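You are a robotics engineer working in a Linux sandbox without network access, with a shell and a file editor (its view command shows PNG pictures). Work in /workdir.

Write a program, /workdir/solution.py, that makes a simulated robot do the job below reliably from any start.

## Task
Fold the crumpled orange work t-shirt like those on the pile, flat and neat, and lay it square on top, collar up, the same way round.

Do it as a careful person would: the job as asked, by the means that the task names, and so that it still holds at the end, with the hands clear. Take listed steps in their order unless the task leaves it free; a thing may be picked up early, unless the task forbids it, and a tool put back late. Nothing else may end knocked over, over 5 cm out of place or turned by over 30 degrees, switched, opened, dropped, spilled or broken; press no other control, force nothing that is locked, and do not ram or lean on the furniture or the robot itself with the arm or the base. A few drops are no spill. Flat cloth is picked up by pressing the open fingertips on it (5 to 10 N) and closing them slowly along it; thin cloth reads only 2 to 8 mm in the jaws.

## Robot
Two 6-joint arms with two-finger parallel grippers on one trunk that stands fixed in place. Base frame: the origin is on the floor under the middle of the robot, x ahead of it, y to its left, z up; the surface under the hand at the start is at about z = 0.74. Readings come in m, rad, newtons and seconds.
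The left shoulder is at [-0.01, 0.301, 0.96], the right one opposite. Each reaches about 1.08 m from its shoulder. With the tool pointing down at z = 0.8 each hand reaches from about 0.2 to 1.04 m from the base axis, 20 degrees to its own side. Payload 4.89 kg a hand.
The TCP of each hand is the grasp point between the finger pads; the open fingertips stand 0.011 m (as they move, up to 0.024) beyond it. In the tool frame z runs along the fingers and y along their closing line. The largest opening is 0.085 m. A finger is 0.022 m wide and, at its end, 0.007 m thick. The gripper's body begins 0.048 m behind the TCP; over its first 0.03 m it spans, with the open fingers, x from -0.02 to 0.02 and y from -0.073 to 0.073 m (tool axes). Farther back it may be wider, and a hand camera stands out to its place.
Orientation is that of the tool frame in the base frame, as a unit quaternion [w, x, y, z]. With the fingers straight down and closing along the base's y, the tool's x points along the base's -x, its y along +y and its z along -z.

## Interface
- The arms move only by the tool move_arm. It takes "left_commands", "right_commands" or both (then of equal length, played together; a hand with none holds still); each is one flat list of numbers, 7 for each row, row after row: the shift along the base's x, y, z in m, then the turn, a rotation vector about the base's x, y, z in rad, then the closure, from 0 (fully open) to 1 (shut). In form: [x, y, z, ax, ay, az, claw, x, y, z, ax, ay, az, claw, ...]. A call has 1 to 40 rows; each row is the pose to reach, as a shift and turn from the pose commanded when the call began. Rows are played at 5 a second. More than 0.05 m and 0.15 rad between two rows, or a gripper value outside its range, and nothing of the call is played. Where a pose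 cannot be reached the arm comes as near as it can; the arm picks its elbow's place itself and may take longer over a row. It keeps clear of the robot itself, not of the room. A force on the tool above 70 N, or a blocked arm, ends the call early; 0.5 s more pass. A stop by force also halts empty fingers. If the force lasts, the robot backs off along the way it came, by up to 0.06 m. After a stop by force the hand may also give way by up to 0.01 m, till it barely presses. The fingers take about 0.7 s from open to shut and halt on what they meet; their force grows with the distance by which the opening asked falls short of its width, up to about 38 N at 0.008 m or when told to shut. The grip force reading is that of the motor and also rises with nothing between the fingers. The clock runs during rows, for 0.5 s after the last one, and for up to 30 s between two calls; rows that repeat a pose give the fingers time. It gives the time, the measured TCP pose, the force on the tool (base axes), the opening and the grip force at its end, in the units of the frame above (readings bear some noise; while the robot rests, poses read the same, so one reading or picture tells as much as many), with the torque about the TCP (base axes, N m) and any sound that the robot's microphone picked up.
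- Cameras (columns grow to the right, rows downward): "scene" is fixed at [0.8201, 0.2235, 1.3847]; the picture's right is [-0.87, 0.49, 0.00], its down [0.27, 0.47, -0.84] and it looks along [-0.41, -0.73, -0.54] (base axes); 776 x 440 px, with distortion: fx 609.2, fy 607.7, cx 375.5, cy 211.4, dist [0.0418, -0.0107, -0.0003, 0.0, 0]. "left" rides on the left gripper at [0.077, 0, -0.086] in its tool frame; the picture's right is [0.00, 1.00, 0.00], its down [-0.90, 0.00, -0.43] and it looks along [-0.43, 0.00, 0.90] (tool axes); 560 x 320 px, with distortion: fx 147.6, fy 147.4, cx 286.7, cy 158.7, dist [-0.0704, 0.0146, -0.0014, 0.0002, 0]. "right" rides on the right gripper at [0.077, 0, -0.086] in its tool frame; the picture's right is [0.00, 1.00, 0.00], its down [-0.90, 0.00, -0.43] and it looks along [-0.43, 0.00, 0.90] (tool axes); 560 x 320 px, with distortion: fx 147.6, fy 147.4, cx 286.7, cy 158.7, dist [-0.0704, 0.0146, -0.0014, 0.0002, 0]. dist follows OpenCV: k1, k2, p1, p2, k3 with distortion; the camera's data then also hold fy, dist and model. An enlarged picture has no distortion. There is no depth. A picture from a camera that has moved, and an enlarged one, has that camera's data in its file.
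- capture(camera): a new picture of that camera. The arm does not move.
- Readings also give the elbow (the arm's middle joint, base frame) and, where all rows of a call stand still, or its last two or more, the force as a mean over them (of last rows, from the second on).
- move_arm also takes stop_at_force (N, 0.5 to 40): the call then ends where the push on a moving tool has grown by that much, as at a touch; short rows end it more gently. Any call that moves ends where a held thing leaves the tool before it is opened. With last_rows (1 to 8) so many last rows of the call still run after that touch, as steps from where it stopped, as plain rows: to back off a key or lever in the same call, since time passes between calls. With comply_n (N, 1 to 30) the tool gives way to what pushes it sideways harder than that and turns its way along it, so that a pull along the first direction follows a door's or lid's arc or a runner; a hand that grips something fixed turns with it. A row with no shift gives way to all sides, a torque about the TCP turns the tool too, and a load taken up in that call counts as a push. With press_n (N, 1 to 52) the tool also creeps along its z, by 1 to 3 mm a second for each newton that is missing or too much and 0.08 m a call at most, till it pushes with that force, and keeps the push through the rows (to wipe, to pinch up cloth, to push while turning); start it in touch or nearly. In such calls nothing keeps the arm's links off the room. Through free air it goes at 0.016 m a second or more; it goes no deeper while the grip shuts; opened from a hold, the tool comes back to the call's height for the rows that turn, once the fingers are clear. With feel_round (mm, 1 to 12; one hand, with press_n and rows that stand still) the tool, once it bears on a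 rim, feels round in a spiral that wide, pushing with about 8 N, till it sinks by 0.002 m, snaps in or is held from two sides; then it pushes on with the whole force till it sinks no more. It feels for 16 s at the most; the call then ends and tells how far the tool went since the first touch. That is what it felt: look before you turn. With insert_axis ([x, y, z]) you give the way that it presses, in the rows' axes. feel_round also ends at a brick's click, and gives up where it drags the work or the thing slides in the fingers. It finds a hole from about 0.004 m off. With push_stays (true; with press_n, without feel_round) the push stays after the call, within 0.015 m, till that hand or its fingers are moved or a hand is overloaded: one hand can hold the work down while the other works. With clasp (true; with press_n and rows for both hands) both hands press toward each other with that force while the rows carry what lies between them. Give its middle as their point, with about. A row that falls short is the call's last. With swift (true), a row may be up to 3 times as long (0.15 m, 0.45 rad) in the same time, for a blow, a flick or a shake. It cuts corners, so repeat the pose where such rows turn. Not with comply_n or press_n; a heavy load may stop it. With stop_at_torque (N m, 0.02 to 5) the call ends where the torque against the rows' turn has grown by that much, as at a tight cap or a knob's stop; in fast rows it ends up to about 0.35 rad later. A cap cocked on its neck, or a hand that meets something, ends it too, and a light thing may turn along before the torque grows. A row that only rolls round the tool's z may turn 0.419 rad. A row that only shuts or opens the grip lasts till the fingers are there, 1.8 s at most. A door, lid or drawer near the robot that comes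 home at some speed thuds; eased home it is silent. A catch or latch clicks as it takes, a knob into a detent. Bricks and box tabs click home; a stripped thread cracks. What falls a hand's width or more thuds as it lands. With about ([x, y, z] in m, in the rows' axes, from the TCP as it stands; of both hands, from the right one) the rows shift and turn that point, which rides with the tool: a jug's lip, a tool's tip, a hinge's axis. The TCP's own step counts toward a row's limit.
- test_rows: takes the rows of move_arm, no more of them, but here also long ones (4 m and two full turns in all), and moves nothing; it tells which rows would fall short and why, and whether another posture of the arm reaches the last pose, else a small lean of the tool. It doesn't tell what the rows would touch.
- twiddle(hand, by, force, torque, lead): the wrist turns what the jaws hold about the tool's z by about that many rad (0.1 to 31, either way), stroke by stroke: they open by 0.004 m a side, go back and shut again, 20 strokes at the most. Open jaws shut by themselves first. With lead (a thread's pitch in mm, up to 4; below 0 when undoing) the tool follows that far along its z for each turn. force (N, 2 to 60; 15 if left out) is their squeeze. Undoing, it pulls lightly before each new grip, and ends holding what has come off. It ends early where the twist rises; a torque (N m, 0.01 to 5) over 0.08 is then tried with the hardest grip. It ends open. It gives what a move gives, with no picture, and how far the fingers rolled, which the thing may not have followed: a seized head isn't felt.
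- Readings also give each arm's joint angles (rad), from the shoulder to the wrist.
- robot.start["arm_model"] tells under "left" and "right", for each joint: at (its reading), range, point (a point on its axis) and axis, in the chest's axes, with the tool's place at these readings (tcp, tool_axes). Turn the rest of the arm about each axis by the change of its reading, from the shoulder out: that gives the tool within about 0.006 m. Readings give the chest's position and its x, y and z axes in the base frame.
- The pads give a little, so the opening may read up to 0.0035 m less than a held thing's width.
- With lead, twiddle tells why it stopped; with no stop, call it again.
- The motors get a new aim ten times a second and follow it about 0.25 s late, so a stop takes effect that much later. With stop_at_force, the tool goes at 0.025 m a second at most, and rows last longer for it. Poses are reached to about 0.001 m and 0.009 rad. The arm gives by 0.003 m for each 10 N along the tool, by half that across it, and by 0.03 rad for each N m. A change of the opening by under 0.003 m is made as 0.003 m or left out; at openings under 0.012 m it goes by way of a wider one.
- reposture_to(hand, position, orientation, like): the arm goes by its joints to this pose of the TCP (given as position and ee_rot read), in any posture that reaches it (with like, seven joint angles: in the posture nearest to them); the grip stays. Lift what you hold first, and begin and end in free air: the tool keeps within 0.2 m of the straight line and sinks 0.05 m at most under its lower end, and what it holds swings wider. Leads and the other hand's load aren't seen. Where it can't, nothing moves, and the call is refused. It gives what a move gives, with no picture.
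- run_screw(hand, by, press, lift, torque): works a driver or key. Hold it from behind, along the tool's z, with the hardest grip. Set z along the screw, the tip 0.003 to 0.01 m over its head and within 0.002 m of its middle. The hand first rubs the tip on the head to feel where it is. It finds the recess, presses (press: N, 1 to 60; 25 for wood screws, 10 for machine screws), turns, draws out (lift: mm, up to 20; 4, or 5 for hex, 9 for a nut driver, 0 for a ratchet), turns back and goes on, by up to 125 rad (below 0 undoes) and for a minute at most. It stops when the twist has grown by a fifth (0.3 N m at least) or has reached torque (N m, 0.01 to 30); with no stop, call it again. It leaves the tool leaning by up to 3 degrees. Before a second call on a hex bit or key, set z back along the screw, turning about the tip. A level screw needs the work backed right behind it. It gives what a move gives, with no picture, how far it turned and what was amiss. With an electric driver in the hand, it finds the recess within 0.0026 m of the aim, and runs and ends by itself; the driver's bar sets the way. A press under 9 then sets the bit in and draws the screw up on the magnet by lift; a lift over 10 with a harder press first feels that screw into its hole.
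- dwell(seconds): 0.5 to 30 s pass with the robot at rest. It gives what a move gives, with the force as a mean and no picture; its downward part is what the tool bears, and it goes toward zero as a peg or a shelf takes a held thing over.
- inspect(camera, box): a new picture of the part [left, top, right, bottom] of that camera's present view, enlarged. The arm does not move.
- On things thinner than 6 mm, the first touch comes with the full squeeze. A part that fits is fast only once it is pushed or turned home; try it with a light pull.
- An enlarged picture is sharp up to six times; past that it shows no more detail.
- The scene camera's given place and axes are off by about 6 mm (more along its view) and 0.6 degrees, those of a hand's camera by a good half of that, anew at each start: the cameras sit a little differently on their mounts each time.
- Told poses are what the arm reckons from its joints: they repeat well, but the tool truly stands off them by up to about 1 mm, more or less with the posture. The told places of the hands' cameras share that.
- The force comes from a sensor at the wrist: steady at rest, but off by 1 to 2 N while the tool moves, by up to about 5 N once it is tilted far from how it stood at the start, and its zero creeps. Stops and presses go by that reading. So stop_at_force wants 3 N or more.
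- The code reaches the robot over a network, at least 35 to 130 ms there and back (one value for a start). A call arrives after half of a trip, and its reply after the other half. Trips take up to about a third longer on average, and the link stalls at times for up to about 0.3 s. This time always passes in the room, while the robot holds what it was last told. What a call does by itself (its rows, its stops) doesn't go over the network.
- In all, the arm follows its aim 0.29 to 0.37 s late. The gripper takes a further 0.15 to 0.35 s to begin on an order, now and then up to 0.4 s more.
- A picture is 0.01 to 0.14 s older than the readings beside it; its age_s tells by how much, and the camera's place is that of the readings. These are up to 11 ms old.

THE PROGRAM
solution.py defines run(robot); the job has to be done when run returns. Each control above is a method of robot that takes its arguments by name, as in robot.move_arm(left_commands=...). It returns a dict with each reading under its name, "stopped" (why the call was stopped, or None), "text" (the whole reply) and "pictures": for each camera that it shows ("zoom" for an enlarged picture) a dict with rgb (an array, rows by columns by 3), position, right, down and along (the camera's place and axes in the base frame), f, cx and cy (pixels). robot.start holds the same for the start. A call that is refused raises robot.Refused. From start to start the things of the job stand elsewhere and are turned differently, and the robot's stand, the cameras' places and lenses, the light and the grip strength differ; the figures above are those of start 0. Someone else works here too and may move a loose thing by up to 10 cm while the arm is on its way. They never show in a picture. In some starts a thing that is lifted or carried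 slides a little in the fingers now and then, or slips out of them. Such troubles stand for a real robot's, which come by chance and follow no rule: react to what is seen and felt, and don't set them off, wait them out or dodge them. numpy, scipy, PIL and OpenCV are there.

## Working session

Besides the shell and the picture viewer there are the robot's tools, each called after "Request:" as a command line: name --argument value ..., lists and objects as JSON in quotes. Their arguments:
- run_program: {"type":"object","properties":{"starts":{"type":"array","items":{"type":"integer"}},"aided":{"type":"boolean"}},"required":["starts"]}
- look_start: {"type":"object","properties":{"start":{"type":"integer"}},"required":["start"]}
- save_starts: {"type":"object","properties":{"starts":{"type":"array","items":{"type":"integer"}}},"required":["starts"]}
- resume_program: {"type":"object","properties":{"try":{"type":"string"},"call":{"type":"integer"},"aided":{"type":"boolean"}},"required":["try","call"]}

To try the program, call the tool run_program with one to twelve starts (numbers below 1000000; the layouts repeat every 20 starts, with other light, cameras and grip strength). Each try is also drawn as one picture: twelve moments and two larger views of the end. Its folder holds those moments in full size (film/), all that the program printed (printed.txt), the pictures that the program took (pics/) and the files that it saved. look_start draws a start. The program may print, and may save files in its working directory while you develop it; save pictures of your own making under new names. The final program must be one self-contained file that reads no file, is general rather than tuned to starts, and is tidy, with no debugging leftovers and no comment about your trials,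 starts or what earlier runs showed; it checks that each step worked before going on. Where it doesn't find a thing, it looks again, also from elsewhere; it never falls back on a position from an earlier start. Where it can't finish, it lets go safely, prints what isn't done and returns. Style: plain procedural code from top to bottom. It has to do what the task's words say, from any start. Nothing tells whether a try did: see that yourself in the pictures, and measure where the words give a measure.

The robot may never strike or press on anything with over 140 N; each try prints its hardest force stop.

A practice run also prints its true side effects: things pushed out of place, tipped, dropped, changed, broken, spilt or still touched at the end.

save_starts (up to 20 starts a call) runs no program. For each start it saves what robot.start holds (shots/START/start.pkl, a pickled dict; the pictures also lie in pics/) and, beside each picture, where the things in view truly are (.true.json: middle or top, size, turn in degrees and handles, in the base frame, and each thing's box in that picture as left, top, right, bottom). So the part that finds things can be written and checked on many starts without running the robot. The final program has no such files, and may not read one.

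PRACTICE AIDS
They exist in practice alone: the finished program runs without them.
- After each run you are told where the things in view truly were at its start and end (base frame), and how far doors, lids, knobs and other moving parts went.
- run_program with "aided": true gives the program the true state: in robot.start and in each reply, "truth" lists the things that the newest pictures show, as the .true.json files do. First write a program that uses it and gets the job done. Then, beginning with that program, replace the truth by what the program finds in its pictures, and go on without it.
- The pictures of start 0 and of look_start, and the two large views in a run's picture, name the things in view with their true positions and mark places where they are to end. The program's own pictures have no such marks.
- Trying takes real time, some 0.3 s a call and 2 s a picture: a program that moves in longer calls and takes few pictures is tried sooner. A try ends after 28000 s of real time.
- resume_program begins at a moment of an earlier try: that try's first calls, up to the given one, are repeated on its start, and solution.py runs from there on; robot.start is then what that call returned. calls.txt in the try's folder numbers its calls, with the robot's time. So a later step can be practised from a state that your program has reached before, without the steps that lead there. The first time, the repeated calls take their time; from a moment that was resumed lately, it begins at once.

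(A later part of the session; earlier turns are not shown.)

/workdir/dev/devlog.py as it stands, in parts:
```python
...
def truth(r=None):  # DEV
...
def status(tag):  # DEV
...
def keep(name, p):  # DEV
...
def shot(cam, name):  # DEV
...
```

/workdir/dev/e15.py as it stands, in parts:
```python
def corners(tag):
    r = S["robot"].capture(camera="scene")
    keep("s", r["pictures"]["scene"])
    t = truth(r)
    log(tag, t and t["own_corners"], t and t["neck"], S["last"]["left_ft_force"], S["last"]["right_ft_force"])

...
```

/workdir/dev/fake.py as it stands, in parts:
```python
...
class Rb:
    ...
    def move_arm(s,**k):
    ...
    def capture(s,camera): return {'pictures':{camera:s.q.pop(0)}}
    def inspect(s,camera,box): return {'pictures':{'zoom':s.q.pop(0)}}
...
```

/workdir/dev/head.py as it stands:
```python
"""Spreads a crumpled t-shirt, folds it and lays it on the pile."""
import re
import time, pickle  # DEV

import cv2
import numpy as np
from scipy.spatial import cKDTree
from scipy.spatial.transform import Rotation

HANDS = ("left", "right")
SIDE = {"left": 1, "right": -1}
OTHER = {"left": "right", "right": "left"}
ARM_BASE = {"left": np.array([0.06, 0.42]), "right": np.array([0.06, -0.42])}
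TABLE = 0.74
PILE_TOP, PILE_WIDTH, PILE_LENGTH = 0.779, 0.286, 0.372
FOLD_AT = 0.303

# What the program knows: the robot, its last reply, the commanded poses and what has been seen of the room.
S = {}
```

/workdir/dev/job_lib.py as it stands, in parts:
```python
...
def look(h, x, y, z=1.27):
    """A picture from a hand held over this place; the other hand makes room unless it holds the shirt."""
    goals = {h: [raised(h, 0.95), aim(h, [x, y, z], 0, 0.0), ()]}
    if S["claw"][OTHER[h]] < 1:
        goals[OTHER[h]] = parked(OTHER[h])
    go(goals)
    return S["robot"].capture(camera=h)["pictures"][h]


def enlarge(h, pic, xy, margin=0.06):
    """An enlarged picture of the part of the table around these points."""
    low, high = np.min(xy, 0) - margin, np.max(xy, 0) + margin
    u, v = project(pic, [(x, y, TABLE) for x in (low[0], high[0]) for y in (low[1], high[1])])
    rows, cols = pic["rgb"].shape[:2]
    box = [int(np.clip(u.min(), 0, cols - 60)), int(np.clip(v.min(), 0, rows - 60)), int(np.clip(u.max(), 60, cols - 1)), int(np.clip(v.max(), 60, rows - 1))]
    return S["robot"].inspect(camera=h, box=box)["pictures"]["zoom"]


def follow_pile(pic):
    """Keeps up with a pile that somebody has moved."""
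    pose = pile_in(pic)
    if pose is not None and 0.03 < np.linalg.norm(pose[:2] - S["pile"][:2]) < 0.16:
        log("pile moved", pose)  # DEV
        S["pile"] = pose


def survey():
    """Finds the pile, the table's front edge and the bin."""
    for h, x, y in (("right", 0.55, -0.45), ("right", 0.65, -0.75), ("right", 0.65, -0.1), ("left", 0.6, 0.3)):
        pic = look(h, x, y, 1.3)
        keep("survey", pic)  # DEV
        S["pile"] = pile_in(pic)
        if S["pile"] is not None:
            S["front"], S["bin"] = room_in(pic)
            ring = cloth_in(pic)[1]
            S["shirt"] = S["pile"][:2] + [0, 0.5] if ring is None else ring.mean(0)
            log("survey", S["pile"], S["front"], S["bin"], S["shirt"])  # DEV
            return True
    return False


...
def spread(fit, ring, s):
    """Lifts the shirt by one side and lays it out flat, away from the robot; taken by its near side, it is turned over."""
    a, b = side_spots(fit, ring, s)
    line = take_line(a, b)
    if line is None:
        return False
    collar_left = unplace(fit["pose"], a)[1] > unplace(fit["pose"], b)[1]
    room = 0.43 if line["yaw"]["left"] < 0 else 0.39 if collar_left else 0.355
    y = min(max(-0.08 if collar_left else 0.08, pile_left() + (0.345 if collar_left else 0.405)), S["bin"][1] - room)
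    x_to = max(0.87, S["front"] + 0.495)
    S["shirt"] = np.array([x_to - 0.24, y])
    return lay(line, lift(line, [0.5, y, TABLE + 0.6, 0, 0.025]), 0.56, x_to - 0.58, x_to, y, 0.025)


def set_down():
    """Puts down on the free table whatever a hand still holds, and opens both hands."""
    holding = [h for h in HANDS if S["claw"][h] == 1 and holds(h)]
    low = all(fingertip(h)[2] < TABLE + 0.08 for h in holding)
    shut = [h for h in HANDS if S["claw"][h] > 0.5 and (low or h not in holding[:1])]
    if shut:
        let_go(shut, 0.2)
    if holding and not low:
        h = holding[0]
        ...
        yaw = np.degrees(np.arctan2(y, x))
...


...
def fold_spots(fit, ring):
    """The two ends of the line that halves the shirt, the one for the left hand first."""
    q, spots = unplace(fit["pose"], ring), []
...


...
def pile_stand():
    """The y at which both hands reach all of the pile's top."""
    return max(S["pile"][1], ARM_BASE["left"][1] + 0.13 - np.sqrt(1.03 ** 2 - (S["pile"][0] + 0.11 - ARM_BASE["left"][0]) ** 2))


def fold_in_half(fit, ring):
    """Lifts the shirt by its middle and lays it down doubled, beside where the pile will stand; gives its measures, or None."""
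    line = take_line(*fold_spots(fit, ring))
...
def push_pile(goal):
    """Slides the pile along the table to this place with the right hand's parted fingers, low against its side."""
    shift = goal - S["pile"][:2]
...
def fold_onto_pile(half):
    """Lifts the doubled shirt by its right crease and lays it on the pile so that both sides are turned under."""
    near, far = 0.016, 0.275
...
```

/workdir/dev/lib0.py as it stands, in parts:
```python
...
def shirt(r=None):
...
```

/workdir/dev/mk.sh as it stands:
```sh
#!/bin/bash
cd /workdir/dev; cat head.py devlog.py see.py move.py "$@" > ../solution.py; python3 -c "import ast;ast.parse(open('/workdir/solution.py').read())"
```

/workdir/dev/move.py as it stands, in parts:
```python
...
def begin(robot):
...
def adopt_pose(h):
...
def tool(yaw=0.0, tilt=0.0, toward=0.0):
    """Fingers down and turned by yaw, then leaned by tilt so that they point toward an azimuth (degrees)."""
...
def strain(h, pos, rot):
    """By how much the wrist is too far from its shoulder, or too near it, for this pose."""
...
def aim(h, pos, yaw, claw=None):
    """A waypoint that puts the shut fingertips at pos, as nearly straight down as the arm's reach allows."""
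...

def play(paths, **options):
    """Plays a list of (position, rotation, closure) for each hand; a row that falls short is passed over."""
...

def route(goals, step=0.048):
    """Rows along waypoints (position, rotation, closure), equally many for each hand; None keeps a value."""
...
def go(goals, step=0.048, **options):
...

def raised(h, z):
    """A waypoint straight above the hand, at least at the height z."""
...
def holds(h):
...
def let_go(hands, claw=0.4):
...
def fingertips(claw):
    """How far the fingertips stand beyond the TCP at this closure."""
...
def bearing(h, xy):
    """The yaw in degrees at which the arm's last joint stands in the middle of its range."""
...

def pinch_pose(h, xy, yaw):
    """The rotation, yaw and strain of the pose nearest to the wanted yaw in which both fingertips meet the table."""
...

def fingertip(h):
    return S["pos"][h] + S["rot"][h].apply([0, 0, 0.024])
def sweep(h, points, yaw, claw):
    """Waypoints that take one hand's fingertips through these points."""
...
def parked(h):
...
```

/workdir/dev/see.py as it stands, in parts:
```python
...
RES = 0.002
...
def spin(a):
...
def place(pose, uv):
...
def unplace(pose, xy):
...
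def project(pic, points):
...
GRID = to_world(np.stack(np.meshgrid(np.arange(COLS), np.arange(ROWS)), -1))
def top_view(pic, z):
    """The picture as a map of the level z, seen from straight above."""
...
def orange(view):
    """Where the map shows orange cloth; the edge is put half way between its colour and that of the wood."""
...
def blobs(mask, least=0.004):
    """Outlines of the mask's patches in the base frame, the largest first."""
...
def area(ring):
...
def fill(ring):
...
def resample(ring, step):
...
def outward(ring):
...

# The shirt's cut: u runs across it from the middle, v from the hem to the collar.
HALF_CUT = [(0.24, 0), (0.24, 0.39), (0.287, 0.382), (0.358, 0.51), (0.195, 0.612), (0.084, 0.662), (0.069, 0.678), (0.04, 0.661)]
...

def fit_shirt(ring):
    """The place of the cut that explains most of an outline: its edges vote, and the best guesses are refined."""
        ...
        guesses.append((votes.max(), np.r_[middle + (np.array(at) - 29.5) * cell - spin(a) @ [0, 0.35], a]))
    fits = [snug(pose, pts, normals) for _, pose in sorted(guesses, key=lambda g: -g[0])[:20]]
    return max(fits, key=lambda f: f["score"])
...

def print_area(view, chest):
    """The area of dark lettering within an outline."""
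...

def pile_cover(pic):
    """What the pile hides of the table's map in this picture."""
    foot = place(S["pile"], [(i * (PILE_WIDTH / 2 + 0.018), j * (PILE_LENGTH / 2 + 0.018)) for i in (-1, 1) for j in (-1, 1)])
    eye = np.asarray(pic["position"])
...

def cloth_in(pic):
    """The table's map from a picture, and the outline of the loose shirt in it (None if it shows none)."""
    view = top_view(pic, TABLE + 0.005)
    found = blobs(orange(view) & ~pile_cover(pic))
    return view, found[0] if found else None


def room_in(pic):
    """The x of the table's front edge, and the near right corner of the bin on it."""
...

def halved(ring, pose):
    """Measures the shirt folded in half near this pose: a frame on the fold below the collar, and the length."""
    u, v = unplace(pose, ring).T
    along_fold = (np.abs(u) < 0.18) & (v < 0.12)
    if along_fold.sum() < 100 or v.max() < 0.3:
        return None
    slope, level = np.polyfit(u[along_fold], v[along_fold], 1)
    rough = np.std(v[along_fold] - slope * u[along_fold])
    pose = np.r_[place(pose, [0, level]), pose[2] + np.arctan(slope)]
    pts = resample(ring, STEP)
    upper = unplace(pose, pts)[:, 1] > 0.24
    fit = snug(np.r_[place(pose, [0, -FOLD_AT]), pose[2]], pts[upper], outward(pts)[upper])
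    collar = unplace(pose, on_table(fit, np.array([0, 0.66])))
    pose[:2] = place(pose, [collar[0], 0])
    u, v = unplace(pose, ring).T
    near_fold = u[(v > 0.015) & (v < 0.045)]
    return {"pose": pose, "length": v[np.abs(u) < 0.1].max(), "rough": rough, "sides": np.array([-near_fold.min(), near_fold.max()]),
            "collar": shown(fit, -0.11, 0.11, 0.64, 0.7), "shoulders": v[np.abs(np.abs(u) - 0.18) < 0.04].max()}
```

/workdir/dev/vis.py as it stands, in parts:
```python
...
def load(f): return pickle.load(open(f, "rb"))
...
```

```bash
cd /workdir/dev; cp see.py see_v2.py; cp move.py move_v2.py; cp job.py job_v2.py; python3 - <<'EOF'
s=open('see.py').read()

# ---- shapes
old=s[s.index("# The shirt's cut:"):s.index("def fit_shirt(ring):")]
new='''def mirrored(half):
    return resample(np.array(half + [(-u, v) for u, v in half[-2::-1]]), STEP)


# The outlines of the flat shirt (its cut) and of a folded one: u runs across from the middle, v toward the collar.
STEP = 0.007
CUT = mirrored([(0.24, 0), (0.24, 0.39), (0.287, 0.382), (0.358, 0.51), (0.195, 0.612), (0.084, 0.662), (0.069, 0.678), (0.04, 0.661), (0, 0.655)])
FOLDED = mirrored([(0.136, -0.186), (0.141, -0.176), (0.143, 0.138), (0.132, 0.146), (0.084, 0.159), (0.071, 0.172), (0.05, 0.161), (0, 0.159)])
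CUT_OUT = outward(CUT)
CUT_WORTH = np.where(CUT[:, 1] > 0.65, 3.0, np.where(CUT[:, 1] > 0.375, 1.0, 0.6))
KNOTS = np.array([(u, v) for u in np.arange(-0.36, 0.37, 0.12) for v in np.arange(0, 0.73, 0.12) if abs(u) < 0.3 or 0.3 < v < 0.65])


def bends(uv):
    """The ways in which the cloth may give at these points of the cut, each at its usual size."""
    uv = np.atleast_2d(uv)
    bumps = np.exp(-np.sum((uv[:, None] - KNOTS) ** 2, -1) / (2 * 0.11 ** 2))
    return np.c_[0.008 * bumps, 0.03 * uv[:, 0], 0.03 * (uv[:, 1] - 0.35)]


FLAT_SHAPE = (CUT, bends(CUT), CUT_WORTH)
FOLDED_SHAPE = (FOLDED, 0.002 * FOLDED, np.ones(len(FOLDED)))


def on_table(fit, uv):
    """Where a point of the cut lies."""
    uv = np.asarray(uv, float)
    return place(fit["pose"], uv + (bends(uv) @ fit["bend"]).reshape(uv.shape))


def snug(shape, pose, pts, normals):
    """Lays a shape, slightly bent, along an outline, and scores how much of it is met."""
    edge, ways, worth = shape
    count = ways.shape[1]
    bend = np.zeros((count, 2))
    for width in np.repeat([0.03, 0.02, 0.014, 0.01, 0.007], 3):
        q, qn = unplace(pose, pts), normals @ spin(pose[2])
        bent = edge + ways @ bend
        out = outward(bent)
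        i = cKDTree(np.c_[bent, 0.02 * out]).query(np.c_[q, 0.02 * qn])[1]
        n, gap = out[i], q - bent[i]
        off = np.sum(gap * n, 1)
        dist = np.hypot(off, np.maximum(0, np.linalg.norm(gap, axis=1) - STEP))
        met = np.exp(-0.5 * (dist / width) ** 2) * np.clip(np.sum(qn * n, 1), 0, 1) ** 4
        w = met * worth[i] / (0.004 + 0.6 * width) ** 2
        J = np.c_[n, q[:, 0] * n[:, 1] - q[:, 1] * n[:, 0], ways[i] * n[:, :1], ways[i] * n[:, 1:]]
        stiff = np.r_[1e3, 1e3, 1e2, np.ones(2 * count)]
        step = np.linalg.solve(J.T @ (J * w[:, None]) + np.diag(stiff), J.T @ (w * off) - np.r_[0, 0, 0, bend.T.ravel()])
        pose = np.r_[place(pose, step[:2]), pose[2] + step[2]]
        bend = bend + step[3:].reshape(2, -1).T
    dist, j = cKDTree(bent).query(q)
    beyond = (np.sum((q - bent[j]) * out[j], 1) > 0) * np.clip(dist / 0.03 - 0.5, 0, 1)
    score = STEP * np.sum(met * worth[i] - beyond) - 0.008 * np.sum(bend ** 2)
    shown = cKDTree(np.c_[q, 0.012 * qn]).query(np.c_[bent, 0.012 * out])[0] < 0.012
    return {"pose": pose, "bend": bend, "score": score, "met": STEP * met.sum(), "shown": shown}


'''
s=s.replace(old,new).replace("fits = [snug(pose, pts, normals)","fits = [snug(FLAT_SHAPE, pose, pts, normals)").replace("fit = snug(np.r_[","fit = snug(FLAT_SHAPE, np.r_[")

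old=s[s.index("def print_area("):s.index("def pile_cover(")]
new='''def shade(view):
    """Blue over red: higher in the work shirt than in those on the pile, and much higher in the lettering."""
    r, _, b = cv2.split(cv2.GaussianBlur(view, (0, 0), 1) + 1)
    return b / r


def lettering(view, chest):
    """The points of dark lettering within a mask."""
    inside = cv2.erode(chest.astype(np.uint8), np.ones((7, 7), np.uint8)) > 0
    if inside.sum() < 100:
        return np.zeros((0, 2))
    r, _, b = (view[inside] + 1).T
    return GRID[inside][(r < 0.85 * np.median(r)) & (b / r > 1.5 * np.median(b / r))]


def box(u, v_from, v_to):
    return np.array([(-u, v_from), (u, v_from), (u, v_to), (-u, v_to)])


def inset(ring, xy, depth):
    """The point on the table nearest to xy that lies at least this deep within an outline."""
    deep = cv2.distanceTransform(fill(ring).astype(np.uint8), cv2.DIST_L2, 5) * RES
    inner = GRID[deep >= min(depth, deep.max())]
    return inner[(np.linalg.norm(inner - xy, axis=1) + (inner[:, 0] < S["front"] + 0.025)).argmin()]


def tip(ring, toward):
    """A spot just within the outline's farthest point on the table in a direction."""
    cloth = GRID[fill(ring)]
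    on_top = cloth[:, 0] > S["front"] + 0.02
    cloth = cloth[on_top] if on_top.any() else cloth
    end = cloth[(cloth @ toward).argmax()]
    return cloth[np.linalg.norm(cloth - end, axis=1) < 0.04].mean(0)


def pile_in(pic, guess=None):
    """The pile's pose, with v toward its collar, or None; near a guess, a part of its outline is enough."""
    fits = []
    for ring in blobs(orange(top_view(pic, PILE_TOP - 0.009)), 0.07):
        pts = resample(ring, STEP)
        if guess is not None:
            fits += [fit for fit in [snug(FOLDED_SHAPE, guess, pts, outward(pts))] if fit["met"] > 0.55]
        if area(ring) < 0.125:
            middle, _, degrees = cv2.minAreaRect(ring.astype(np.float32))
            turned = [snug(FOLDED_SHAPE, np.r_[middle, np.radians(degrees + a)], pts, outward(pts)) for a in (0, 90, 180, 270)]
            fits += [fit for fit in turned if fit["met"] > 0.85]
    if not fits:
        return None
    x, y, turn = max(fits, key=lambda fit: fit["met"])["pose"]
    return np.array([x, y, np.arctan2(np.sin(turn), np.cos(turn))])


'''
s=s.replace(old,new)
s=s.replace('''foot = place(S["pile"], [(i * (PILE_WIDTH / 2 + 0.018), j * (PILE_LENGTH / 2 + 0.018)) for i in (-1, 1) for j in (-1, 1)])''','''foot = place(S["pile"], box(PILE_WIDTH / 2 + 0.018, -PILE_LENGTH / 2 - 0.018, PILE_LENGTH / 2 + 0.012))''')
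old=s[s.index("def cloth_in("):s.index("def room_in(")]
new='''def cloth_in(pic):
    """The table's map from a picture, and the outlines of the loose cloth in it, the largest first."""
    view = top_view(pic, TABLE + 0.005)
    return view, blobs(orange(view) & ~pile_cover(pic))


'''
s=s.replace(old,new)
old=s[s.index("def halved("):]
new='''def halved(ring, pose):
    """Measures the shirt folded in half near this pose: a frame on the fold below the collar, and the length; None if it is untidy."""
    u, v = unplace(pose, ring).T
    along_fold = (u > -0.09) & (u < 0.18) & (v < 0.12)
    if along_fold.sum() < 100 or v.max() < 0.3:
        return None
    slope, level = np.polyfit(u[along_fold], v[along_fold], 1)
    rough = np.std(v[along_fold] - slope * u[along_fold])
    pose = np.r_[place(pose, [0, level]), pose[2] + np.arctan(slope)]
    pts = resample(ring, STEP)
    upper = unplace(pose, pts)[:, 1] > 0.24
    fit = snug(FLAT_SHAPE, np.r_[place(pose, [0, -FOLD_AT]), pose[2]], pts[upper], outward(pts)[upper])
    pose[:2] = place(pose, [unplace(pose, on_table(fit, [0, 0.66]))[0], 0])
    u, v = unplace(pose, ring).T
    length, side = v[np.abs(u) < 0.1].max(initial=0), u[(v > 0.015) & (v < 0.045)].max(initial=0)
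    shoulders = v[np.abs(np.abs(u) - 0.18) < 0.04].max(initial=0)
    log("half", pose, "length", length, "rough", rough, "sides", side, u[(v > 0.015) & (v < 0.045)].min(initial=0), "shoulders", shoulders, "collar", shown(fit, -0.11, 0.11, 0.64, 0.7))  # DEV
    tidy = 0.348 < length < 0.387 and rough < 0.006 and side > 0.18 and shoulders < 0.36 and shown(fit, -0.11, 0.11, 0.64, 0.7) > 0.6
    return {"pose": pose, "length": length} if tidy else None


def on_pile(pic):
    """The map of the pile's top, and the outline of the work shirt where it lies on it (None if it doesn't)."""
    view = top_view(pic, PILE_TOP + 0.006)
    own = cv2.morphologyEx((orange(view) & (shade(view) > S["pile shade"] + 0.022)).astype(np.uint8), cv2.MORPH_OPEN, np.ones((5, 5), np.uint8))
    top = fill(place(S["pile"], FOLDED))
    found = [ring for ring in blobs(own) if np.sum(fill(ring) & top) * RES ** 2 > 0.025]
    return view, found[0] if found else None


def overhang(ring):
    """By how much an outline stands out over a folded shirt in the pile's place, along its left, right, fold and collar edges."""
    q = unplace(S["pile"], ring)
    edges = []
    for axis, sign, spots in ((0, -1, np.arange(-0.16, 0.115, 0.015)), (0, 1, np.arange(-0.16, 0.115, 0.015)),
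                              (1, -1, np.arange(-0.11, 0.115, 0.01)), (1, 1, np.r_[-0.115, -0.1, -0.04:0.045:0.02, 0.1, 0.115])):
        ends = [[(sign * p[np.abs(p[:, 1 - axis] - at) < 0.006, axis]).max(initial=0) for at in spots] for p in (q, FOLDED)]
        edges.append(np.subtract(*ends))
    return edges


def faults(view, ring):
    """What is amiss with the shirt on the pile."""
    if ring is None:
        return ["it is not on the pile"]
    edges = overhang(ring)
    level = np.array([np.median(edge) for edge in edges])
    u, v = unplace(S["pile"], ring).T
    farthest = np.array([-u.min(), u.max(), -v.min(), v.max()]) - np.repeat([PILE_WIDTH, PILE_LENGTH], 2) / 2
    letters = unplace(S["pile"], lettering(view, fill(ring) & fill(place(S["pile"], box(0.12, -0.12, 0.07)))))
    log("PACKET", S["n"], S["pile"], "level", level, "min", np.array([e.min() for e in edges]), "far", farthest, "print", len(letters) * RES ** 2 * 1e4, letters.mean(0) if len(letters) else None)  # DEV
    checks = {"its size is off": np.abs(level.reshape(2, 2).sum(1)).max() > 0.021,
              "its edges are off the pile's": np.abs(level).max() > 0.019 or farthest.max() > 0.023,
              "it is not square": min(edge.min() for edge in edges) < -0.03,
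              "something sticks out": (farthest - level).max() > 0.015,
              "its front does not show in the middle": len(letters) * RES ** 2 < 7e-4 or abs(letters[:, 0].mean()) > 0.025}
    return [fault for fault, found in checks.items() if found]
'''
s=s.replace(old,new)
open('see.py','w').write(s)

m=open('move.py').read()
old=m[m.index("def play("):m.index("def route(")]
new='''def commands(paths):
    return {h + "_commands": [float(v) for pos, rot, claw in path for v in (*(pos - S["pos"][h]), *(rot * S["rot"][h].inv()).as_rotvec(), claw)]
            for h, path in paths.items()}


def play(paths, **options):
    """Plays a list of (position, rotation, closure) for each hand; a row that falls short is passed over."""
    count, done = len(next(iter(paths.values()))), 0
    while done < count:
        lead = route({h: [path[done]] for h, path in paths.items()})
        rows = {h: (lead[h] + path[done + 1:])[:40] for h, path in paths.items()}
        reply = S["last"] = S["robot"].move_arm(**commands(rows), **options)
        short = [int(row) for key in reply if "out of reach" in key for row in re.findall(r"row (\\d+)", str(reply[key]))]
        for key in reply:  # DEV
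            if "reach" in key or "sound" in key: log("    !", key[:12], str(reply[key])[:120], [np.round(reply[h + "_position"], 3).tolist() for h in paths])  # DEV
        for h in paths:
            played = min([len(rows[h])] + short)
            S["pos"][h], S["rot"][h], S["claw"][h] = rows[h][played - 1]
            if short or reply["stopped"] or "press_n" in options:
                adopt_pose(h)
        if reply["stopped"]:
            log("    ! stopped", reply["stopped"])  # DEV
            return False
        done += max(1, played + 1 - len(lead[h]))
    return not short


'''
m=m.replace(old,new)
m=m.replace('''def raised(h, z):''','''def in_reach(goals):
    """Whether the arms can follow these waypoints without meeting each other; nothing moves."""
    paths = {h: path[::-1 - len(path) // 40][::-1] for h, path in route(goals).items()}
    text = S["robot"].test_rows(**commands(paths))["text"]
    if "fall short" in text: log("    ? test", text[:200])  # DEV
    return "fall short" not in text


def raised(h, z):''')
old=m[m.index("def pinch_pose("):m.index("def fingertip(h):")]
new='''def pinch_pose(h, xy, turn=0.0, wanted=90, aside=-1.0):
    """A pose in which both fingertips meet the table, closing as nearly across a line of this turn as the arm allows.

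    The wrist keeps at least aside toward the hand's own side. Gives the rotation, the yaw against the line and the strain."""
    options, neutral = [], bearing(h, xy)
    for yaw in range(-135, 136, 15):
        for tilt in range(-45, 46, 5):
            rot = tool(turn + yaw, tilt, turn + yaw)
            along = rot.apply([0, 0, 1])
            short = strain(h, np.r_[xy, TABLE + 0.05] - 0.024 * along, rot) + max(0, aside + SIDE[h] * 0.266 * along[1])
            short += abs(turn + yaw - neutral) > 150 or abs(turn + yaw) > 170
            options.append((abs(abs(yaw) - 90) + 0.6 * abs(tilt) + 10 * (yaw * wanted < 0) + 5000 * short, rot, yaw, short))
    return min(options, key=lambda option: option[0])[1:]


def reachable(h, xy):
    return pinch_pose(h, xy)[2] < 0.01


def pinch(spots, level=TABLE, claw=0.55):
    """Presses the parted fingertips on the cloth at each hand's (xy, rotation) and closes them slowly.

    Tells whether all hold cloth; None if the spots are out of reach."""
    def over(h, up):
        xy, rot = spots[h]
        return np.r_[xy, level + up + 0.011 * abs(rot.apply([1, 0, 0])[2])] - fingertips(claw) * rot.apply([0, 0, 1])

    approach = {h: [raised(h, 0.92), (over(h, 0.14) - 0.03 * rot.apply([0, 0, 1]) * [1, 1, 0], rot, claw), (over(h, 0.035),), ()] for h, (_, rot) in spots.items()}
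    if not in_reach(approach):
        return None
    go(approach)
    if any(np.linalg.norm(S["last"][h + "_position"] - over(h, 0.035)) > 0.015 for h in spots):
        status("pinch not reached")  # DEV
        return False
    go({h: [(over(h, 0.006),)] for h in spots}, step=0.02, stop_at_force=8)
    play({h: [(S["pos"][h], S["rot"][h], c) for c in [claw, *np.linspace(claw, 1, 6), 1.0, 1.0]] for h in spots}, press_n=7)
    status("pinched")  # DEV
    return all(holds(h) for h in spots)


def take_line(a, b, claw=0.55):
    """Pinches a with the left hand and b with the right; the nearer hand leans aside if it must. Gives the line, or None."""
    turn = np.degrees(np.arctan2(b[0] - a[0], a[1] - b[1]))
    spots, nearer = dict(zip(HANDS, (a, b))), HANDS[int(b[0] < a[0])]
    for _ in range(2):
        for aside in (-1.0, 0.06, 0.11, 0.16):
            poses = {h: pinch_pose(h, p, turn, aside=aside if h == nearer else -1.0) for h, p in spots.items()}
            log("take", a, b, turn, aside, np.array([poses[h][1:] for h in HANDS]))  # DEV
            held = pinch({h: (spots[h], poses[h][0]) for h in HANDS}, claw=claw)
            if held is not None:
                line = {"middle": (a + b) / 2, "turn": turn, "length": np.linalg.norm(a - b), "yaw": {h: poses[h][1] for h in HANDS}}
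                return line if held else None
        go({h: parked(h) for h in HANDS})
    return None


def carry(line, stations, step=0.048, first=0.0):
    """Moves the held line through stations of (x, y, height, turn in degrees, added length); tells if both hands still hold.

    Before that the hands rise by first, as they stand."""
    ways = {h: [(S["pos"][h] + [0, 0, first],)] if first else [] for h in HANDS}
    for x, y, z, turn, more in stations:
        for h in HANDS:
            xy = [x, y] + spin(np.radians(turn)) @ [0, SIDE[h] * (line["length"] + more) / 2]
            ways[h].append(aim(h, np.r_[xy, z], line["yaw"][h] + turn, 1.0))
    go(ways, step)
    return all(holds(h) for h in HANDS) and not S["last"]["stopped"]


def between(a, b, count):
    return list(np.linspace(a, b, count + 1)[1:])


def lift(line, station):
    """Raises a freshly pinched line to a station."""
    low = np.array([*line["middle"], TABLE + 0.1, line["turn"], 0])
    return carry(line, between(low, station, 4) + [station], first=0.08)


def tauten(most):
    """Parts the hands along y, by this much at most, till the cloth between them pulls; gives their distance."""
    go({h: [(S["pos"][h] + [0, SIDE[h] * max(most, 0.005) / 2, 0],)] for h in HANDS}, step=0.02, stop_at_force=3)
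    status("taut")  # DEV
    return np.linalg.norm(fingertip("left") - fingertip("right"))


def lay(line, drop, x_from, x_to, y, taut):
    """Lets the held cloth hang free, draws it from x_from to x_to while it sinks onto the table, and lets go."""
    first = np.array([x_from, y, TABLE + drop + 0.01, 0, taut])
    here = np.r_[(fingertip("left") + fingertip("right")) / 2, 0, taut]
    if not carry(line, between(here, first + [0, 0, 0.02, 0, 0], 2) + [first] * 3):
        return False
    status("hanging")  # DEV
    last = np.array([x_to - 0.025 * np.sign(x_to - x_from), y, TABLE + 0.03, 0, taut])
    if not carry(line, between(first, last, 5) + [(x_to, y, TABLE + 0.016, 0, max(0, taut - 0.03))] * 2):
        return False
    status("down")  # DEV
    let_go(HANDS)
    return True


'''
m=m.replace(old,new)
open('move.py','w').write(m)
EOF
cat > job.py <<'EOF'

# ---------------------------------------------------------------- looking

LIMIT = 3000  # DEV


def look(h, near, y, z, least_tilt=0):
    """A picture from above that shows the table from x = near on; the other hand makes room unless it holds the shirt."""
    options = []
    for inward in np.arange(0, 0.31, 0.05):
        for tilt in range(least_tilt, 45, 4):
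            rot = tool(0, tilt, 0)
            eye = [near + (z - TABLE) * np.tan(np.radians(21 - tilt)), y + inward * np.sign(ARM_BASE[h][1] - y), z]
            pos = eye - rot.apply([0.077, 0, -0.086])
            options.append((5000 * strain(h, pos, rot) + tilt + 100 * inward, pos, rot))
    goals = {h: [raised(h, 0.95), (*min(options, key=lambda option: option[0])[1:], 0.0), ()]}
    if S["claw"][OTHER[h]] < 1:
        goals[OTHER[h]] = parked(OTHER[h])
    go(goals)
    reply = S["robot"].capture(camera=h)  # DEV
    S["truth"] = truth(reply); return reply["pictures"][h]  # DEV
    return S["robot"].capture(camera=h)["pictures"][h]


def enlarge(h, pic, xy, margin):
    """An enlarged picture of the part of the table around these points."""
    low, high = np.min(xy, 0) - margin, np.max(xy, 0) + margin
    u, v = project(pic, [(x, y, TABLE) for x in (low[0], high[0]) for y in (low[1], high[1])])
    rows, cols = pic["rgb"].shape[:2]
    part = [np.clip(u.min(), 0, cols - 61), np.clip(v.min(), 0, rows - 61), np.clip(u.max(), 60, cols - 1), np.clip(v.max(), 60, rows - 1)]
    return S["robot"].inspect(camera=h, box=[int(edge) for edge in part])["pictures"]["zoom"]


def survey():
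    """Finds the pile, the table's front edge and the bin."""
    for h, near, y in (("right", 0.22, -0.45), ("right", 0.32, -0.75), ("right", 0.32, -0.1), ("left", 0.25, 0.3)):
        pic = look(h, near, y, 1.41)
        keep("survey", pic)  # DEV
        S["pile"] = pile_in(pic)
        if S["pile"] is not None:
            S["front"], S["bin"] = room_in(pic)
            found = cloth_in(pic)[1]
            S["shirt y"] = found[0][:, 1].mean() if found else S["pile"][1] + 0.5
            log("survey", S["pile"], S["front"], S["bin"], S["shirt y"])  # DEV
            return True
    return False


def look_at_pile():
    pic = look("right", S["pile"][0] - 0.25, S["pile"][1], 1.33)
    pic = enlarge("right", pic, place(S["pile"], FOLDED), 0.11)
    keep("pile", pic)  # DEV
    return pic


def find_pile():
    """Measures the pile's place and shade anew; tells whether it was seen."""
    for shift in (0, -0.08, 0.16):
        S["pile"][0] += shift
        pic = look_at_pile()
        seen = pile_in(pic, S["pile"])
        log("pile", S["pile"], seen)  # DEV
        if seen is not None:
            S["pile"] = seen
            S["pile shade"] = np.median(shade(top_view(pic, PILE_TOP))[fill(place(seen, box(0.08, -0.15, 0.08)))])
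            return True
    S["pile"][0] -= 0.08
    return False


def find_shirt(near=None):
    """The table's map and the shirt's outline, seen from above it; the outline is None if it isn't found."""
    places = [S["shirt y"]] + [S["pile"][1] + dy for dy in (0.3, 0.9, -0.1)]
    for tries_left in range(3, -1, -1):
        y = places.pop(0)
        hand = "left" if y > 0.05 else "right"
        pic = look(hand, max(0.22, S["front"] - 0.02), y, 1.36, 12) if near is None else look(hand, near, y, 1.3)
        moved = pile_in(pic)
        if moved is not None and 0.04 < np.linalg.norm(moved[:2] - S["pile"][:2]) < 0.14 and abs(moved[2] - S["pile"][2]) < 0.6:
            log("pile moved", moved)  # DEV
            S["pile"] = moved
        found = cloth_in(pic)[1]
        if not found:
            continue
        S["shirt y"] = (found[0][:, 1].min() + found[0][:, 1].max()) / 2
        if abs(S["shirt y"] - y) < 0.2 or not tries_left:
            pic = enlarge(hand, pic, found[0], 0.06)
            keep("shirt", pic)  # DEV
            view, closer = cloth_in(pic)
            return view, (closer or found)[0]
        places.insert(0, S["shirt y"])
    return None, None


# ---------------------------------------------------------------- spreading

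def pile_left():
    return S["pile"][1] + PILE_WIDTH / 2


def free_middle():
    """The y of the free table between the pile and the bin, as near to the robot's middle as may be."""
    return min(max(0, pile_left() + 0.45), S["bin"][1] - 0.3)


def take_heap(ring):
    """Closes a hand in the top of a heap; gives the hand and its yaw, or None."""
    middle = ring.mean(0)
    h = "left" if middle[1] > 0 else "right"
    go({h: [raised(h, 1.0), (np.r_[middle, 0.95], tool(), 0.0), (np.r_[middle, 0.83],), (None, None, 0.5), (None, None, 1.0), ()], OTHER[h]: parked(OTHER[h])})
    status("heap")  # DEV
    return (h, 0) if holds(h) else None


def take_spot(h, spot, level=TABLE):
    """Pinches the cloth with one hand; gives the hand and its yaw, or None."""
    rot, yaw, _ = pinch_pose(h, spot, wanted=-90 * SIDE[h])
    log("spot", h, spot, yaw)  # DEV
    held = pinch({h: (spot, rot)}, level)
    if held is False:
        let_go([h])
    return (h, yaw) if held else None


def take_end(ring, attempt):
    """Pinches the shirt at its far end or, where that has not helped, at another."""
    for degrees in [(0, 20, 180, -20)[attempt % 4], 180, 80, -80]:
        spot = tip(ring, spin(np.radians(degrees)) @ [1, 0])
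        h = "left" if spot[1] > 0 else "right"
        if reachable(h, spot):
            go({OTHER[h]: parked(OTHER[h])})
            return take_spot(h, spot)
    return None


def trail(h, yaw, hang, run, low):
    """Lets the shirt hang from one hand, then trails it toward that hand's side; gives about where its tail lies, or None."""
    x, y = max(0.52, S["front"] + 0.18), min(max(0, pile_left() + 0.3), S["bin"][1] - 0.1)
    up = np.r_[fingertip(h)[:2], max(fingertip(h)[2], 1.0)]
    go({h: sweep(h, [up, (x, y, TABLE + hang + 0.1)], yaw, 1.0) + [(), ()], OTHER[h]: parked(OTHER[h])})
    status("hung")  # DEV
    if holds(h):
        go({h: sweep(h, [(x, y, TABLE + hang), (x, y + SIDE[h] * run, TABLE + low)], yaw, 1.0)})
    S["shirt y"] = y + SIDE[h] * 0.15
    return np.array([x, y + SIDE[h] * 0.08]) if holds(h) else None


def take_tail(h, about):
    """Pinches the end of the shirt that the other hand trails; gives the hand and its yaw, or None."""
    for _ in range(2):
        pic = look(h, about[0] - 0.24, about[1] + SIDE[h] * 0.18, 1.26)
        keep("tail", pic)  # DEV
        found = cloth_in(pic)[1]
        if not found or not holds(OTHER[h]):
            return None
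        ring = min(found, key=lambda ring: np.linalg.norm(ring - about, axis=1).min())
        held = take_spot(h, tip(ring, np.array([0, SIDE[h]])))
        if held:
            return held
    return None


def unravel(held, passes, bunched=False):
    """Passes the held shirt from hand to hand by its lowest points, which leads to two opposite corners, and lays it out by them."""
    yaws = {}
    for left in range(passes - 1, -1, -1):
        if held is None:
            return False
        h, yaws[h] = held[0], held[1]
        about = trail(h, yaws[h], *((0.54, 0.45, 0.16) if bunched and left else (0.8, 0.55, 0.33)))
        held = None if about is None else take_tail(OTHER[h], about)
        if held and left:
            go({OTHER[h]: [raised(OTHER[h], 0.95)], h: [(S["pos"][h] - [0, SIDE[h] * 0.06, 0],)]})
            let_go([h], 0.0)
    if held is None:
        return False
    yaws[held[0]] = held[1]
    x, y = max(0.42, S["front"] + 0.06), free_middle()
    S["shirt y"] = y
    line = {"length": np.linalg.norm(fingertip("left") - fingertip("right")) - 0.02, "yaw": yaws}
    go({h: sweep(h, [np.r_[fingertip(h)[:2], TABLE + 0.2]], yaws[h], 1.0) for h in HANDS})
    if not carry(line, [(x + 0.25, y, TABLE + z, 0, 0) for z in (0.3, 0.55, 0.55)]):
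        return False
    line["length"] = tauten(0.85 - line["length"]) - 0.03
    log("stretch", line["length"])  # DEV
    return lay(line, 0.46, x + 0.46, x, y, 0.0)


def side_spots(fit, ring, s, by_sleeve=False):
    """The hem corner and the shoulder (or the top of the sleeve) of one side."""
    return [inset(ring, on_table(fit, uv), 0.009) for uv in ((s * 0.225, 0.02), (s * 0.255, 0.557) if by_sleeve else (s * 0.185, 0.598))]


def left_first(spots):
    return sorted(spots, key=lambda p: -p[1])


def clean_sides(fit, ring):
    """The sides whose hem corner and shoulder lie open and in reach, the nearer first."""
    sides = [s for s in (-1, 1) if shown(fit, s * 0.23, s * 0.25, 0.04, 0.33) > 0.55 and shown(fit, s * 0.07, s * 0.2, 0.6, 0.7) > 0.5
             and all(reachable(h, p) for h, p in zip(HANDS, left_first(side_spots(fit, ring, s))))]
    return sorted(sides, key=lambda s: place(fit["pose"], [s, 0])[0])


def spread(fit, ring, s):
    """Lifts the shirt by one side and lays it out flat, away from the robot; taken by its near side, it is turned over."""
    turns_over = s * np.cos(fit["pose"][2]) < 0
    by_sleeve = turns_over and shown(fit, s * 0.2, s * 0.29, 0.54, 0.62) > 0.7 and on_table(fit, (s * 0.255, 0.557))[0] > S["front"] + 0.02
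    hem, top = side_spots(fit, ring, s, by_sleeve)
    line = take_line(*left_first([hem, top]))
    if line is None:
        return False
    half, collar, drop = line["length"] / 2, 0.125 if by_sleeve else 0.085, 0.6 if by_sleeve else 0.56
    left, right, best = (half + collar, half + 0.02, -0.08) if top[1] > hem[1] else (half + 0.02, half + collar, 0.08)
    y = min(max(best, pile_left() + right + 0.03), S["bin"][1] - max(left + 0.015, half + (0.14 if line["yaw"]["left"] < 0 else 0.065)))
    x = max(0.87, S["front"] + 0.495) + 0.015 * by_sleeve
    S["shirt y"] = y + (left - right) / 2
    log("spread", s, "over", turns_over, "sleeve", by_sleeve, x, y)  # DEV
    return lift(line, np.array([0.5, y, TABLE + drop + 0.04, 0, 0.025])) and lay(line, drop, x - drop - 0.02, x, y, 0.025)


def set_down():
    """Puts down on the free table whatever a hand still holds, and opens both hands."""
    holding = [h for h in HANDS if S["claw"][h] == 1 and holds(h)]
    low = all(fingertip(h)[2] < TABLE + 0.08 for h in holding)
    shut = [h for h in HANDS if S["claw"][h] > 0.5 and (low or h not in holding[:1])]
    if shut:
        let_go(shut, 0.2)
    if holding and not low:
        h = holding[0]
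        x, y, _ = S["rot"][h].apply([-1, 0, 0]) * [1, 1, 0] + S["rot"][h].apply([0, 1, 0])[[1, 0, 2]] * [1, -1, 0]
        middle = np.array([max(0.52, S["front"] + 0.2), free_middle()])
        way = [np.r_[fingertip(h)[:2], 1.25], np.r_[middle, 1.55], np.r_[middle, 1.35], np.r_[middle + [0, SIDE[h] * 0.25], TABLE + 0.07]]
        go({h: sweep(h, way, np.degrees(np.arctan2(y, x)), 1.0), OTHER[h]: parked(OTHER[h])})
        let_go([h], 0.0)
        S["shirt y"] = middle[1]


# ---------------------------------------------------------------- folding

def fold_spots(fit, ring):
    """The two ends of the line that halves the shirt, the one for the left hand first."""
    q, spots = unplace(fit["pose"], ring), []
    for s in (-1, 1):
        v = unplace(fit["pose"], on_table(fit, [s * 0.24, FOLD_AT]))[1]
        spots.append(place(fit["pose"], [s * ((s * q[np.abs(q[:, 1] - v) < 0.01, 0]).max(initial=0) - 0.015), v]))
    return spots


def lies_flat(fit, ring):
    edges = [shown(fit, s * 0.23, s * 0.25, 0.05, 0.34) for s in (-1, 1)] + [shown(fit, -0.22, 0.22, -0.01, 0.005), shown(fit, -0.18, 0.18, 0.6, 0.7)]
    lengths = np.linalg.norm(on_table(fit, [(-0.15, 0.632), (0.15, 0.632)]) - on_table(fit, [(-0.15, 0), (0.15, 0)]), axis=1)
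    width = np.linalg.norm(np.subtract(*fold_spots(fit, ring)))
    log("  edges", np.array(edges), "lengths", lengths, "width", width)  # DEV
    return fit["score"] > 1.4 and min(edges) > 0.6 and area(ring) > 0.275 and lengths.min() > 0.605 and width > 0.385


def pile_stand():
    """The y at which both hands reach all of the pile's top."""
    return max(S["pile"][1], ARM_BASE["left"][1] + 0.13 - np.sqrt(1.03 ** 2 - (S["pile"][0] + 0.11 - ARM_BASE["left"][0]) ** 2))


def look_at_half(pose):
    S["shirt y"] = pose[1]
    ring = find_shirt(pose[0] - 0.07)[1]
    if S["truth"]: log("  truth", unplace(pose, np.array(S["truth"]["own_corners"] + [S["truth"]["neck"]])[:, :2]))  # DEV
    return None if ring is None else halved(ring, pose)


def fold_in_half(line):
    """Lifts the shirt by its middle and lays it down doubled, beside where the pile will stand; gives its measures, or None."""
    y = max(pile_stand() + 0.43, min(pile_stand() + 0.48, S["bin"][1] - 0.3))
    before_bin = y > S["bin"][1] - 0.27
    x = max(0.32, S["front"] + 0.035) if before_bin else max(0.42, S["front"] + 0.04)
    x_from = min(x + 0.44, S["bin"][0] - 0.01 if before_bin else 2, ARM_BASE["right"][0] + np.sqrt(1.06 ** 2 - (y - 0.23 - ARM_BASE["right"][1]) ** 2))
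    S["shirt y"] = y
    if not lift(line, np.array([np.clip(x + 0.25, 0.5, 0.72), y, TABLE + 0.46, 0, 0.01])):
        return None
    taut = tauten(0.5 - line["length"]) - 0.008 - line["length"]
    log("taut", line["length"], taut, "from", x_from - x)  # DEV
    return look_at_half(np.array([x - 0.012, y, -np.pi / 2])) if lay(line, 0.38, x_from, x, y, taut) else None


def push_pile(goal):
    """Slides the pile along the table to this place with the right hand's parted fingers, low against its side."""
    shift = goal - S["pile"][:2]
    s = np.sign(shift[1])
    rot = tool(np.degrees(S["pile"][2]) + 90 + 90 * s)
    touch = place(S["pile"], [s * (PILE_WIDTH / 2 + 0.013), -0.015])

    def at(xy, back, z):
        return np.r_[xy - [0, s * back], z + fingertips(0)], rot, 0.0

    go({"right": [raised("right", 0.95), at(touch, 0.045, 0.93), at(touch, 0.04, 0.77), ()]})
    go({"right": [at(touch, 0.03, TABLE + 0.007)]}, stop_at_force=10)
    low = max(TABLE + 0.007, S["pos"]["right"][2] - fingertips(0))
    go({"right": [at(touch, 0, low), at(touch + shift, 0, low), ()]}, step=0.016)
    status("pushed")  # DEV
    go({"right": [at(touch + shift, 0.035, low + 0.006), at(touch + shift, 0.05, 0.93)]})
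    S["pile"][:2] = goal


def return_pile():
    """Pushes the pile back to where it stood; tells whether its outline is there."""
    for pushes_left in (2, 1, 0):
        if abs(S["pile"][1] - S["home"][1]) > 0.015:
            push_pile(S["home"][:2])
        outlines = blobs(orange(top_view(look_at_pile(), PILE_TOP - 0.009)), 0.07)
        if not outlines:
            return False
        u, v = unplace(S["home"], min(outlines, key=lambda ring: np.linalg.norm(ring.mean(0) - S["home"][:2]))).T
        off = np.array([-u.min(), u.max(), -v.min()]) - [PILE_WIDTH / 2, PILE_WIDTH / 2, PILE_LENGTH / 2]
        log("home", S["home"], off)  # DEV
        if not 0.03 < off[0] < 0.2 or not pushes_left:
            return np.abs(off).max() < 0.035
        S["pile"][1] = S["home"][1] + off[0]


def fold_onto_pile(half):
    """Lifts the doubled shirt by its right crease and lays it on the pile so that both sides are turned under."""
    near, far = 0.016, 0.641 - half["length"]
    line = take_line(place(half["pose"], [0.138, far]), place(half["pose"], [0.138, near]), claw=0.48)
    if line is None:
        return False

    def at(u, z, more=0.012):
        v = (near + far - half["length"]) / 2 + 0.003
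        return np.array([*place(S["pile"], [u, v]), PILE_TOP + z, np.degrees(S["pile"][2]), more])

    up = np.r_[line["middle"] + [0, 0.03], at(0, 0.5)[2:]]
    if not lift(line, up) or not carry(line, between(up, at(0.12, 0.53), 3) + [at(0.12, 0.51)] * 2):
        return False
    status("hanging")  # DEV
    shot("scene", "hang")  # DEV
    r = S["robot"].capture(camera="right"); keep("hangr", r["pictures"]["right"]); log("  truth", truth(r) and truth(r)["own_corners"])  # DEV
    under = between(at(0.12, 0.51), at(-0.08, 0.27), 3) + [at(-0.26, 0.26), at(-0.18, 0.275)]
    over = between(at(-0.18, 0.275), at(0.108, 0.045), 4) + [at(0.128, 0.025, 0)] * 2
    if not carry(line, under + over, step=0.03):
        return False
    status("down")  # DEV
    let_go(HANDS)
    go({h: [raised(h, 1.0)] for h in HANDS})
    return True


def stack(half):
    """Draws the pile within reach of both hands, folds the doubled shirt onto it and pushes it back.

    Gives what is amiss, and a spot of the shirt if it lies on the pile."""
    if not find_pile():
        return ["the pile was not found"], None
    S.setdefault("home", S["pile"].copy())
    if pile_stand() > S["pile"][1] + 0.01:
        push_pile(np.array([S["home"][0], pile_stand()]))
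        find_pile()
    for _ in range(2):
        half = half and look_at_half(half["pose"])
        laid = half and fold_onto_pile(half)
        set_down()
        if laid:
            break
    view, ring = on_pile(look_at_pile())
    if S["truth"]: log("  truth", unplace(S["pile"], np.array(S["truth"]["own_corners"] + [S["truth"]["neck"]])[:, :2]), S["truth"]["top_z"])  # DEV
    amiss = faults(view, ring)
    spot = None if ring is None else unplace(S["pile"], inset(ring, place(S["pile"], [0.09, 0.1]), 0.025))
    if not return_pile():
        amiss.append("the pile is not in its place")
    log("AMISS", amiss)  # DEV
    return amiss, None if spot is None else place(S["pile"], spot)


def fold_shirt():
    """Works on the shirt, one step after each look, till it lies neatly on the pile; gives what is amiss in the end."""
    amiss, unravels, spreads, misses, in_heap = ["the shirt is not folded"], 0, 0, 0, True
    while S["last"]["clock"] < PATIENCE:
        view, ring = find_shirt()
        if ring is None:
            return ["the shirt was not found"]
        fit = fit_shirt(ring)
        front_up = len(lettering(view, fill(ring) & fill(on_table(fit, box(0.12, 0.4, 0.56))))) * RES ** 2 > 4e-4
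        sides = clean_sides(fit, ring) if fit["score"] > 1.15 and area(ring) > 0.17 and spreads < 5 else []
        status("LOOK")  # DEV
        log("  fit", S["n"], fit["pose"], "score", fit["score"], "area", area(ring), "print", int(front_up), "sides", sides)  # DEV
        if lies_flat(fit, ring) and front_up and misses < 2:
            line = take_line(*fold_spots(fit, ring))
            misses = 0 if line else misses + 1
            half = line and fold_in_half(line)
            if half:
                amiss, spot = stack(half)
                if not amiss or S["last"]["clock"] > PATIENCE - 250:
                    return amiss
                if spot is not None:
                    unravel(take_spot("right", spot, PILE_TOP + 0.008), 2)
            unravels, spreads = int(bool(half) and spot is not None), 0
        elif sides:
            spread(fit, ring, sides[0])
            spreads, misses = spreads + 1, 0
        elif in_heap and np.ptp(ring, axis=0).max() < 0.36:
            held = take_heap(ring)
            in_heap, misses = held is None and misses < 1, misses + (held is None)
            unravels = int(unravel(held, 2, bunched=True))
        else:
            done = unravel(take_end(ring, max(0, unravels - 1) + misses), 1 if unravels and not spreads and unravels % 3 else 2)
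            unravels, spreads, misses = (unravels + 1, 0, 0) if done else (0, 0, misses + 1)
        set_down()
    return amiss


def run(robot):
    begin(robot)
    try:
        amiss = fold_shirt() if survey() else ["the pile was not found"]
    except robot.Refused as refusal:
        amiss = [f"a move was refused ({refusal})"]
        for h in HANDS:
            adopt_pose(h)
        set_down()
    go({h: parked(h) for h in HANDS})
    status("END")  # DEV
    print("Not done: " + "; ".join(amiss) + "." if amiss else "The shirt lies folded on the pile.")
EOF
sed -i 's/^FOLD_AT = 0.303/FOLD_AT = 0.303\nPATIENCE = 300/' head.py; ./mk.sh job.py
cat > t_pile.py <<'EOF'
import glob,json
from vis import *
exec(open('head.py').read()+open('see.py').read())
def log(*a): print(*[np.round(x, 3).tolist() if isinstance(x, (np.ndarray, np.floating, float)) else x for x in a])
S['n']=0
for f in sorted(glob.glob('../runs/017_*/p01_survey.pkl')): print(f[8:19], np.round(pile_in(load(f)),3), end=' | ')
print()
for s,n,pose in ((23,21,[0.474,-0.338,-1.527]),(32,11,[0.57,-0.272,-1.57]),(39,14,[0.72,-0.127,-1.56])):
    p=load(f'../runs/017_start{s}/p{n-2:02d}_pile.pkl'); S['pile']=seen=pile_in(p,np.array(pose)); print(s,seen, pile_in(p))
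    S["pile shade"] = np.median(shade(top_view(p, PILE_TOP))[fill(place(seen, box(0.08, -0.15, 0.08)))])
    print(faults(*on_pile(p)), faults(*on_pile(load(f'../runs/017_start{s}/p{n:02d}_pile.pkl'))))
S['pile']=np.array([0.56,-0.262,np.radians(-88.5)]); S['pile shade']=0.215
print(faults(*on_pile(load('../runs/015_start11/p06_f.pkl'))))
bad=0
for f in sorted(glob.glob('../runs/017_start3[49]/p*_shirt.pkl')):
    r=pile_in(load(f))
    if r is not None: print(f[8:], r.round(3))
EOF
python3 t_pile.py
```

```text
017_start20 [ 0.626 -0.917 -1.557] | 017_start21 [ 0.57  -0.274 -1.56 ] | 017_start23 [ 0.472 -0.578 -1.558] | 017_start24 [ 0.472 -0.28  -1.557] | 017_start27 [ 0.518 -0.432 -1.563] | 017_start28 [ 0.675 -0.385 -1.563] | 017_start30 [ 0.768 -0.479 -1.562] | 017_start31 [ 0.574 -0.475 -1.565] | 017_start32 [ 0.569 -0.672 -1.563] | 017_start33 [ 0.568 -0.382 -1.56 ] | 017_start34 [ 0.614 -0.435 -1.566] | 017_start39 [ 0.715 -0.725 -1.553] | 
23 [ 0.46842927 -0.33719693 -1.52899723] [ 0.46842927 -0.33719693 -1.52899723]
PACKET 0 [0.468, -0.337, -1.529] level [-0.006, 0.003, 0.047, -0.011] min [-0.009, -0.004, 0.017, -0.023] far [-0.0, 0.004, 0.076, -0.025] print 28.84 [0.006, -0.025]
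['it is not on the pile'] ['its size is off', "its edges are off the pile's", 'something sticks out']
32 [ 0.56702414 -0.26433866 -1.53846443] None
PACKET 0 [0.567, -0.264, -1.538] level [0.003, -0.005, 0.029, -0.018] min [-0.008, -0.006, 0.009, -0.027] far [0.004, -0.002, 0.068, -0.027] print 30.4 [0.001, -0.008]
['it is not on the pile'] ["its edges are off the pile's", 'something sticks out']
39 [ 0.7139884  -0.12769645 -1.51591194] None
PACKET 0 [0.714, -0.128, -1.516] level [-0.013, -0.005, -0.002, -0.003] min [-0.023, -0.011, -0.006, -0.013] far [-0.009, 0.01, 0.005, 0.009] print 31.8 [-0.003, 0.004]
['it is not on the pile'] ['something sticks out']
PACKET 0 [0.56, -0.262, -1.545] level [-0.017, 0.016, -0.036, 0.027] min [-0.141, 0.003, -0.043, 0.021] far [-0.011, 0.025, -0.013, 0.016] print 27.44 [0.014, 0.011]
["its edges are off the pile's", 'it is not square', 'something sticks out']
```

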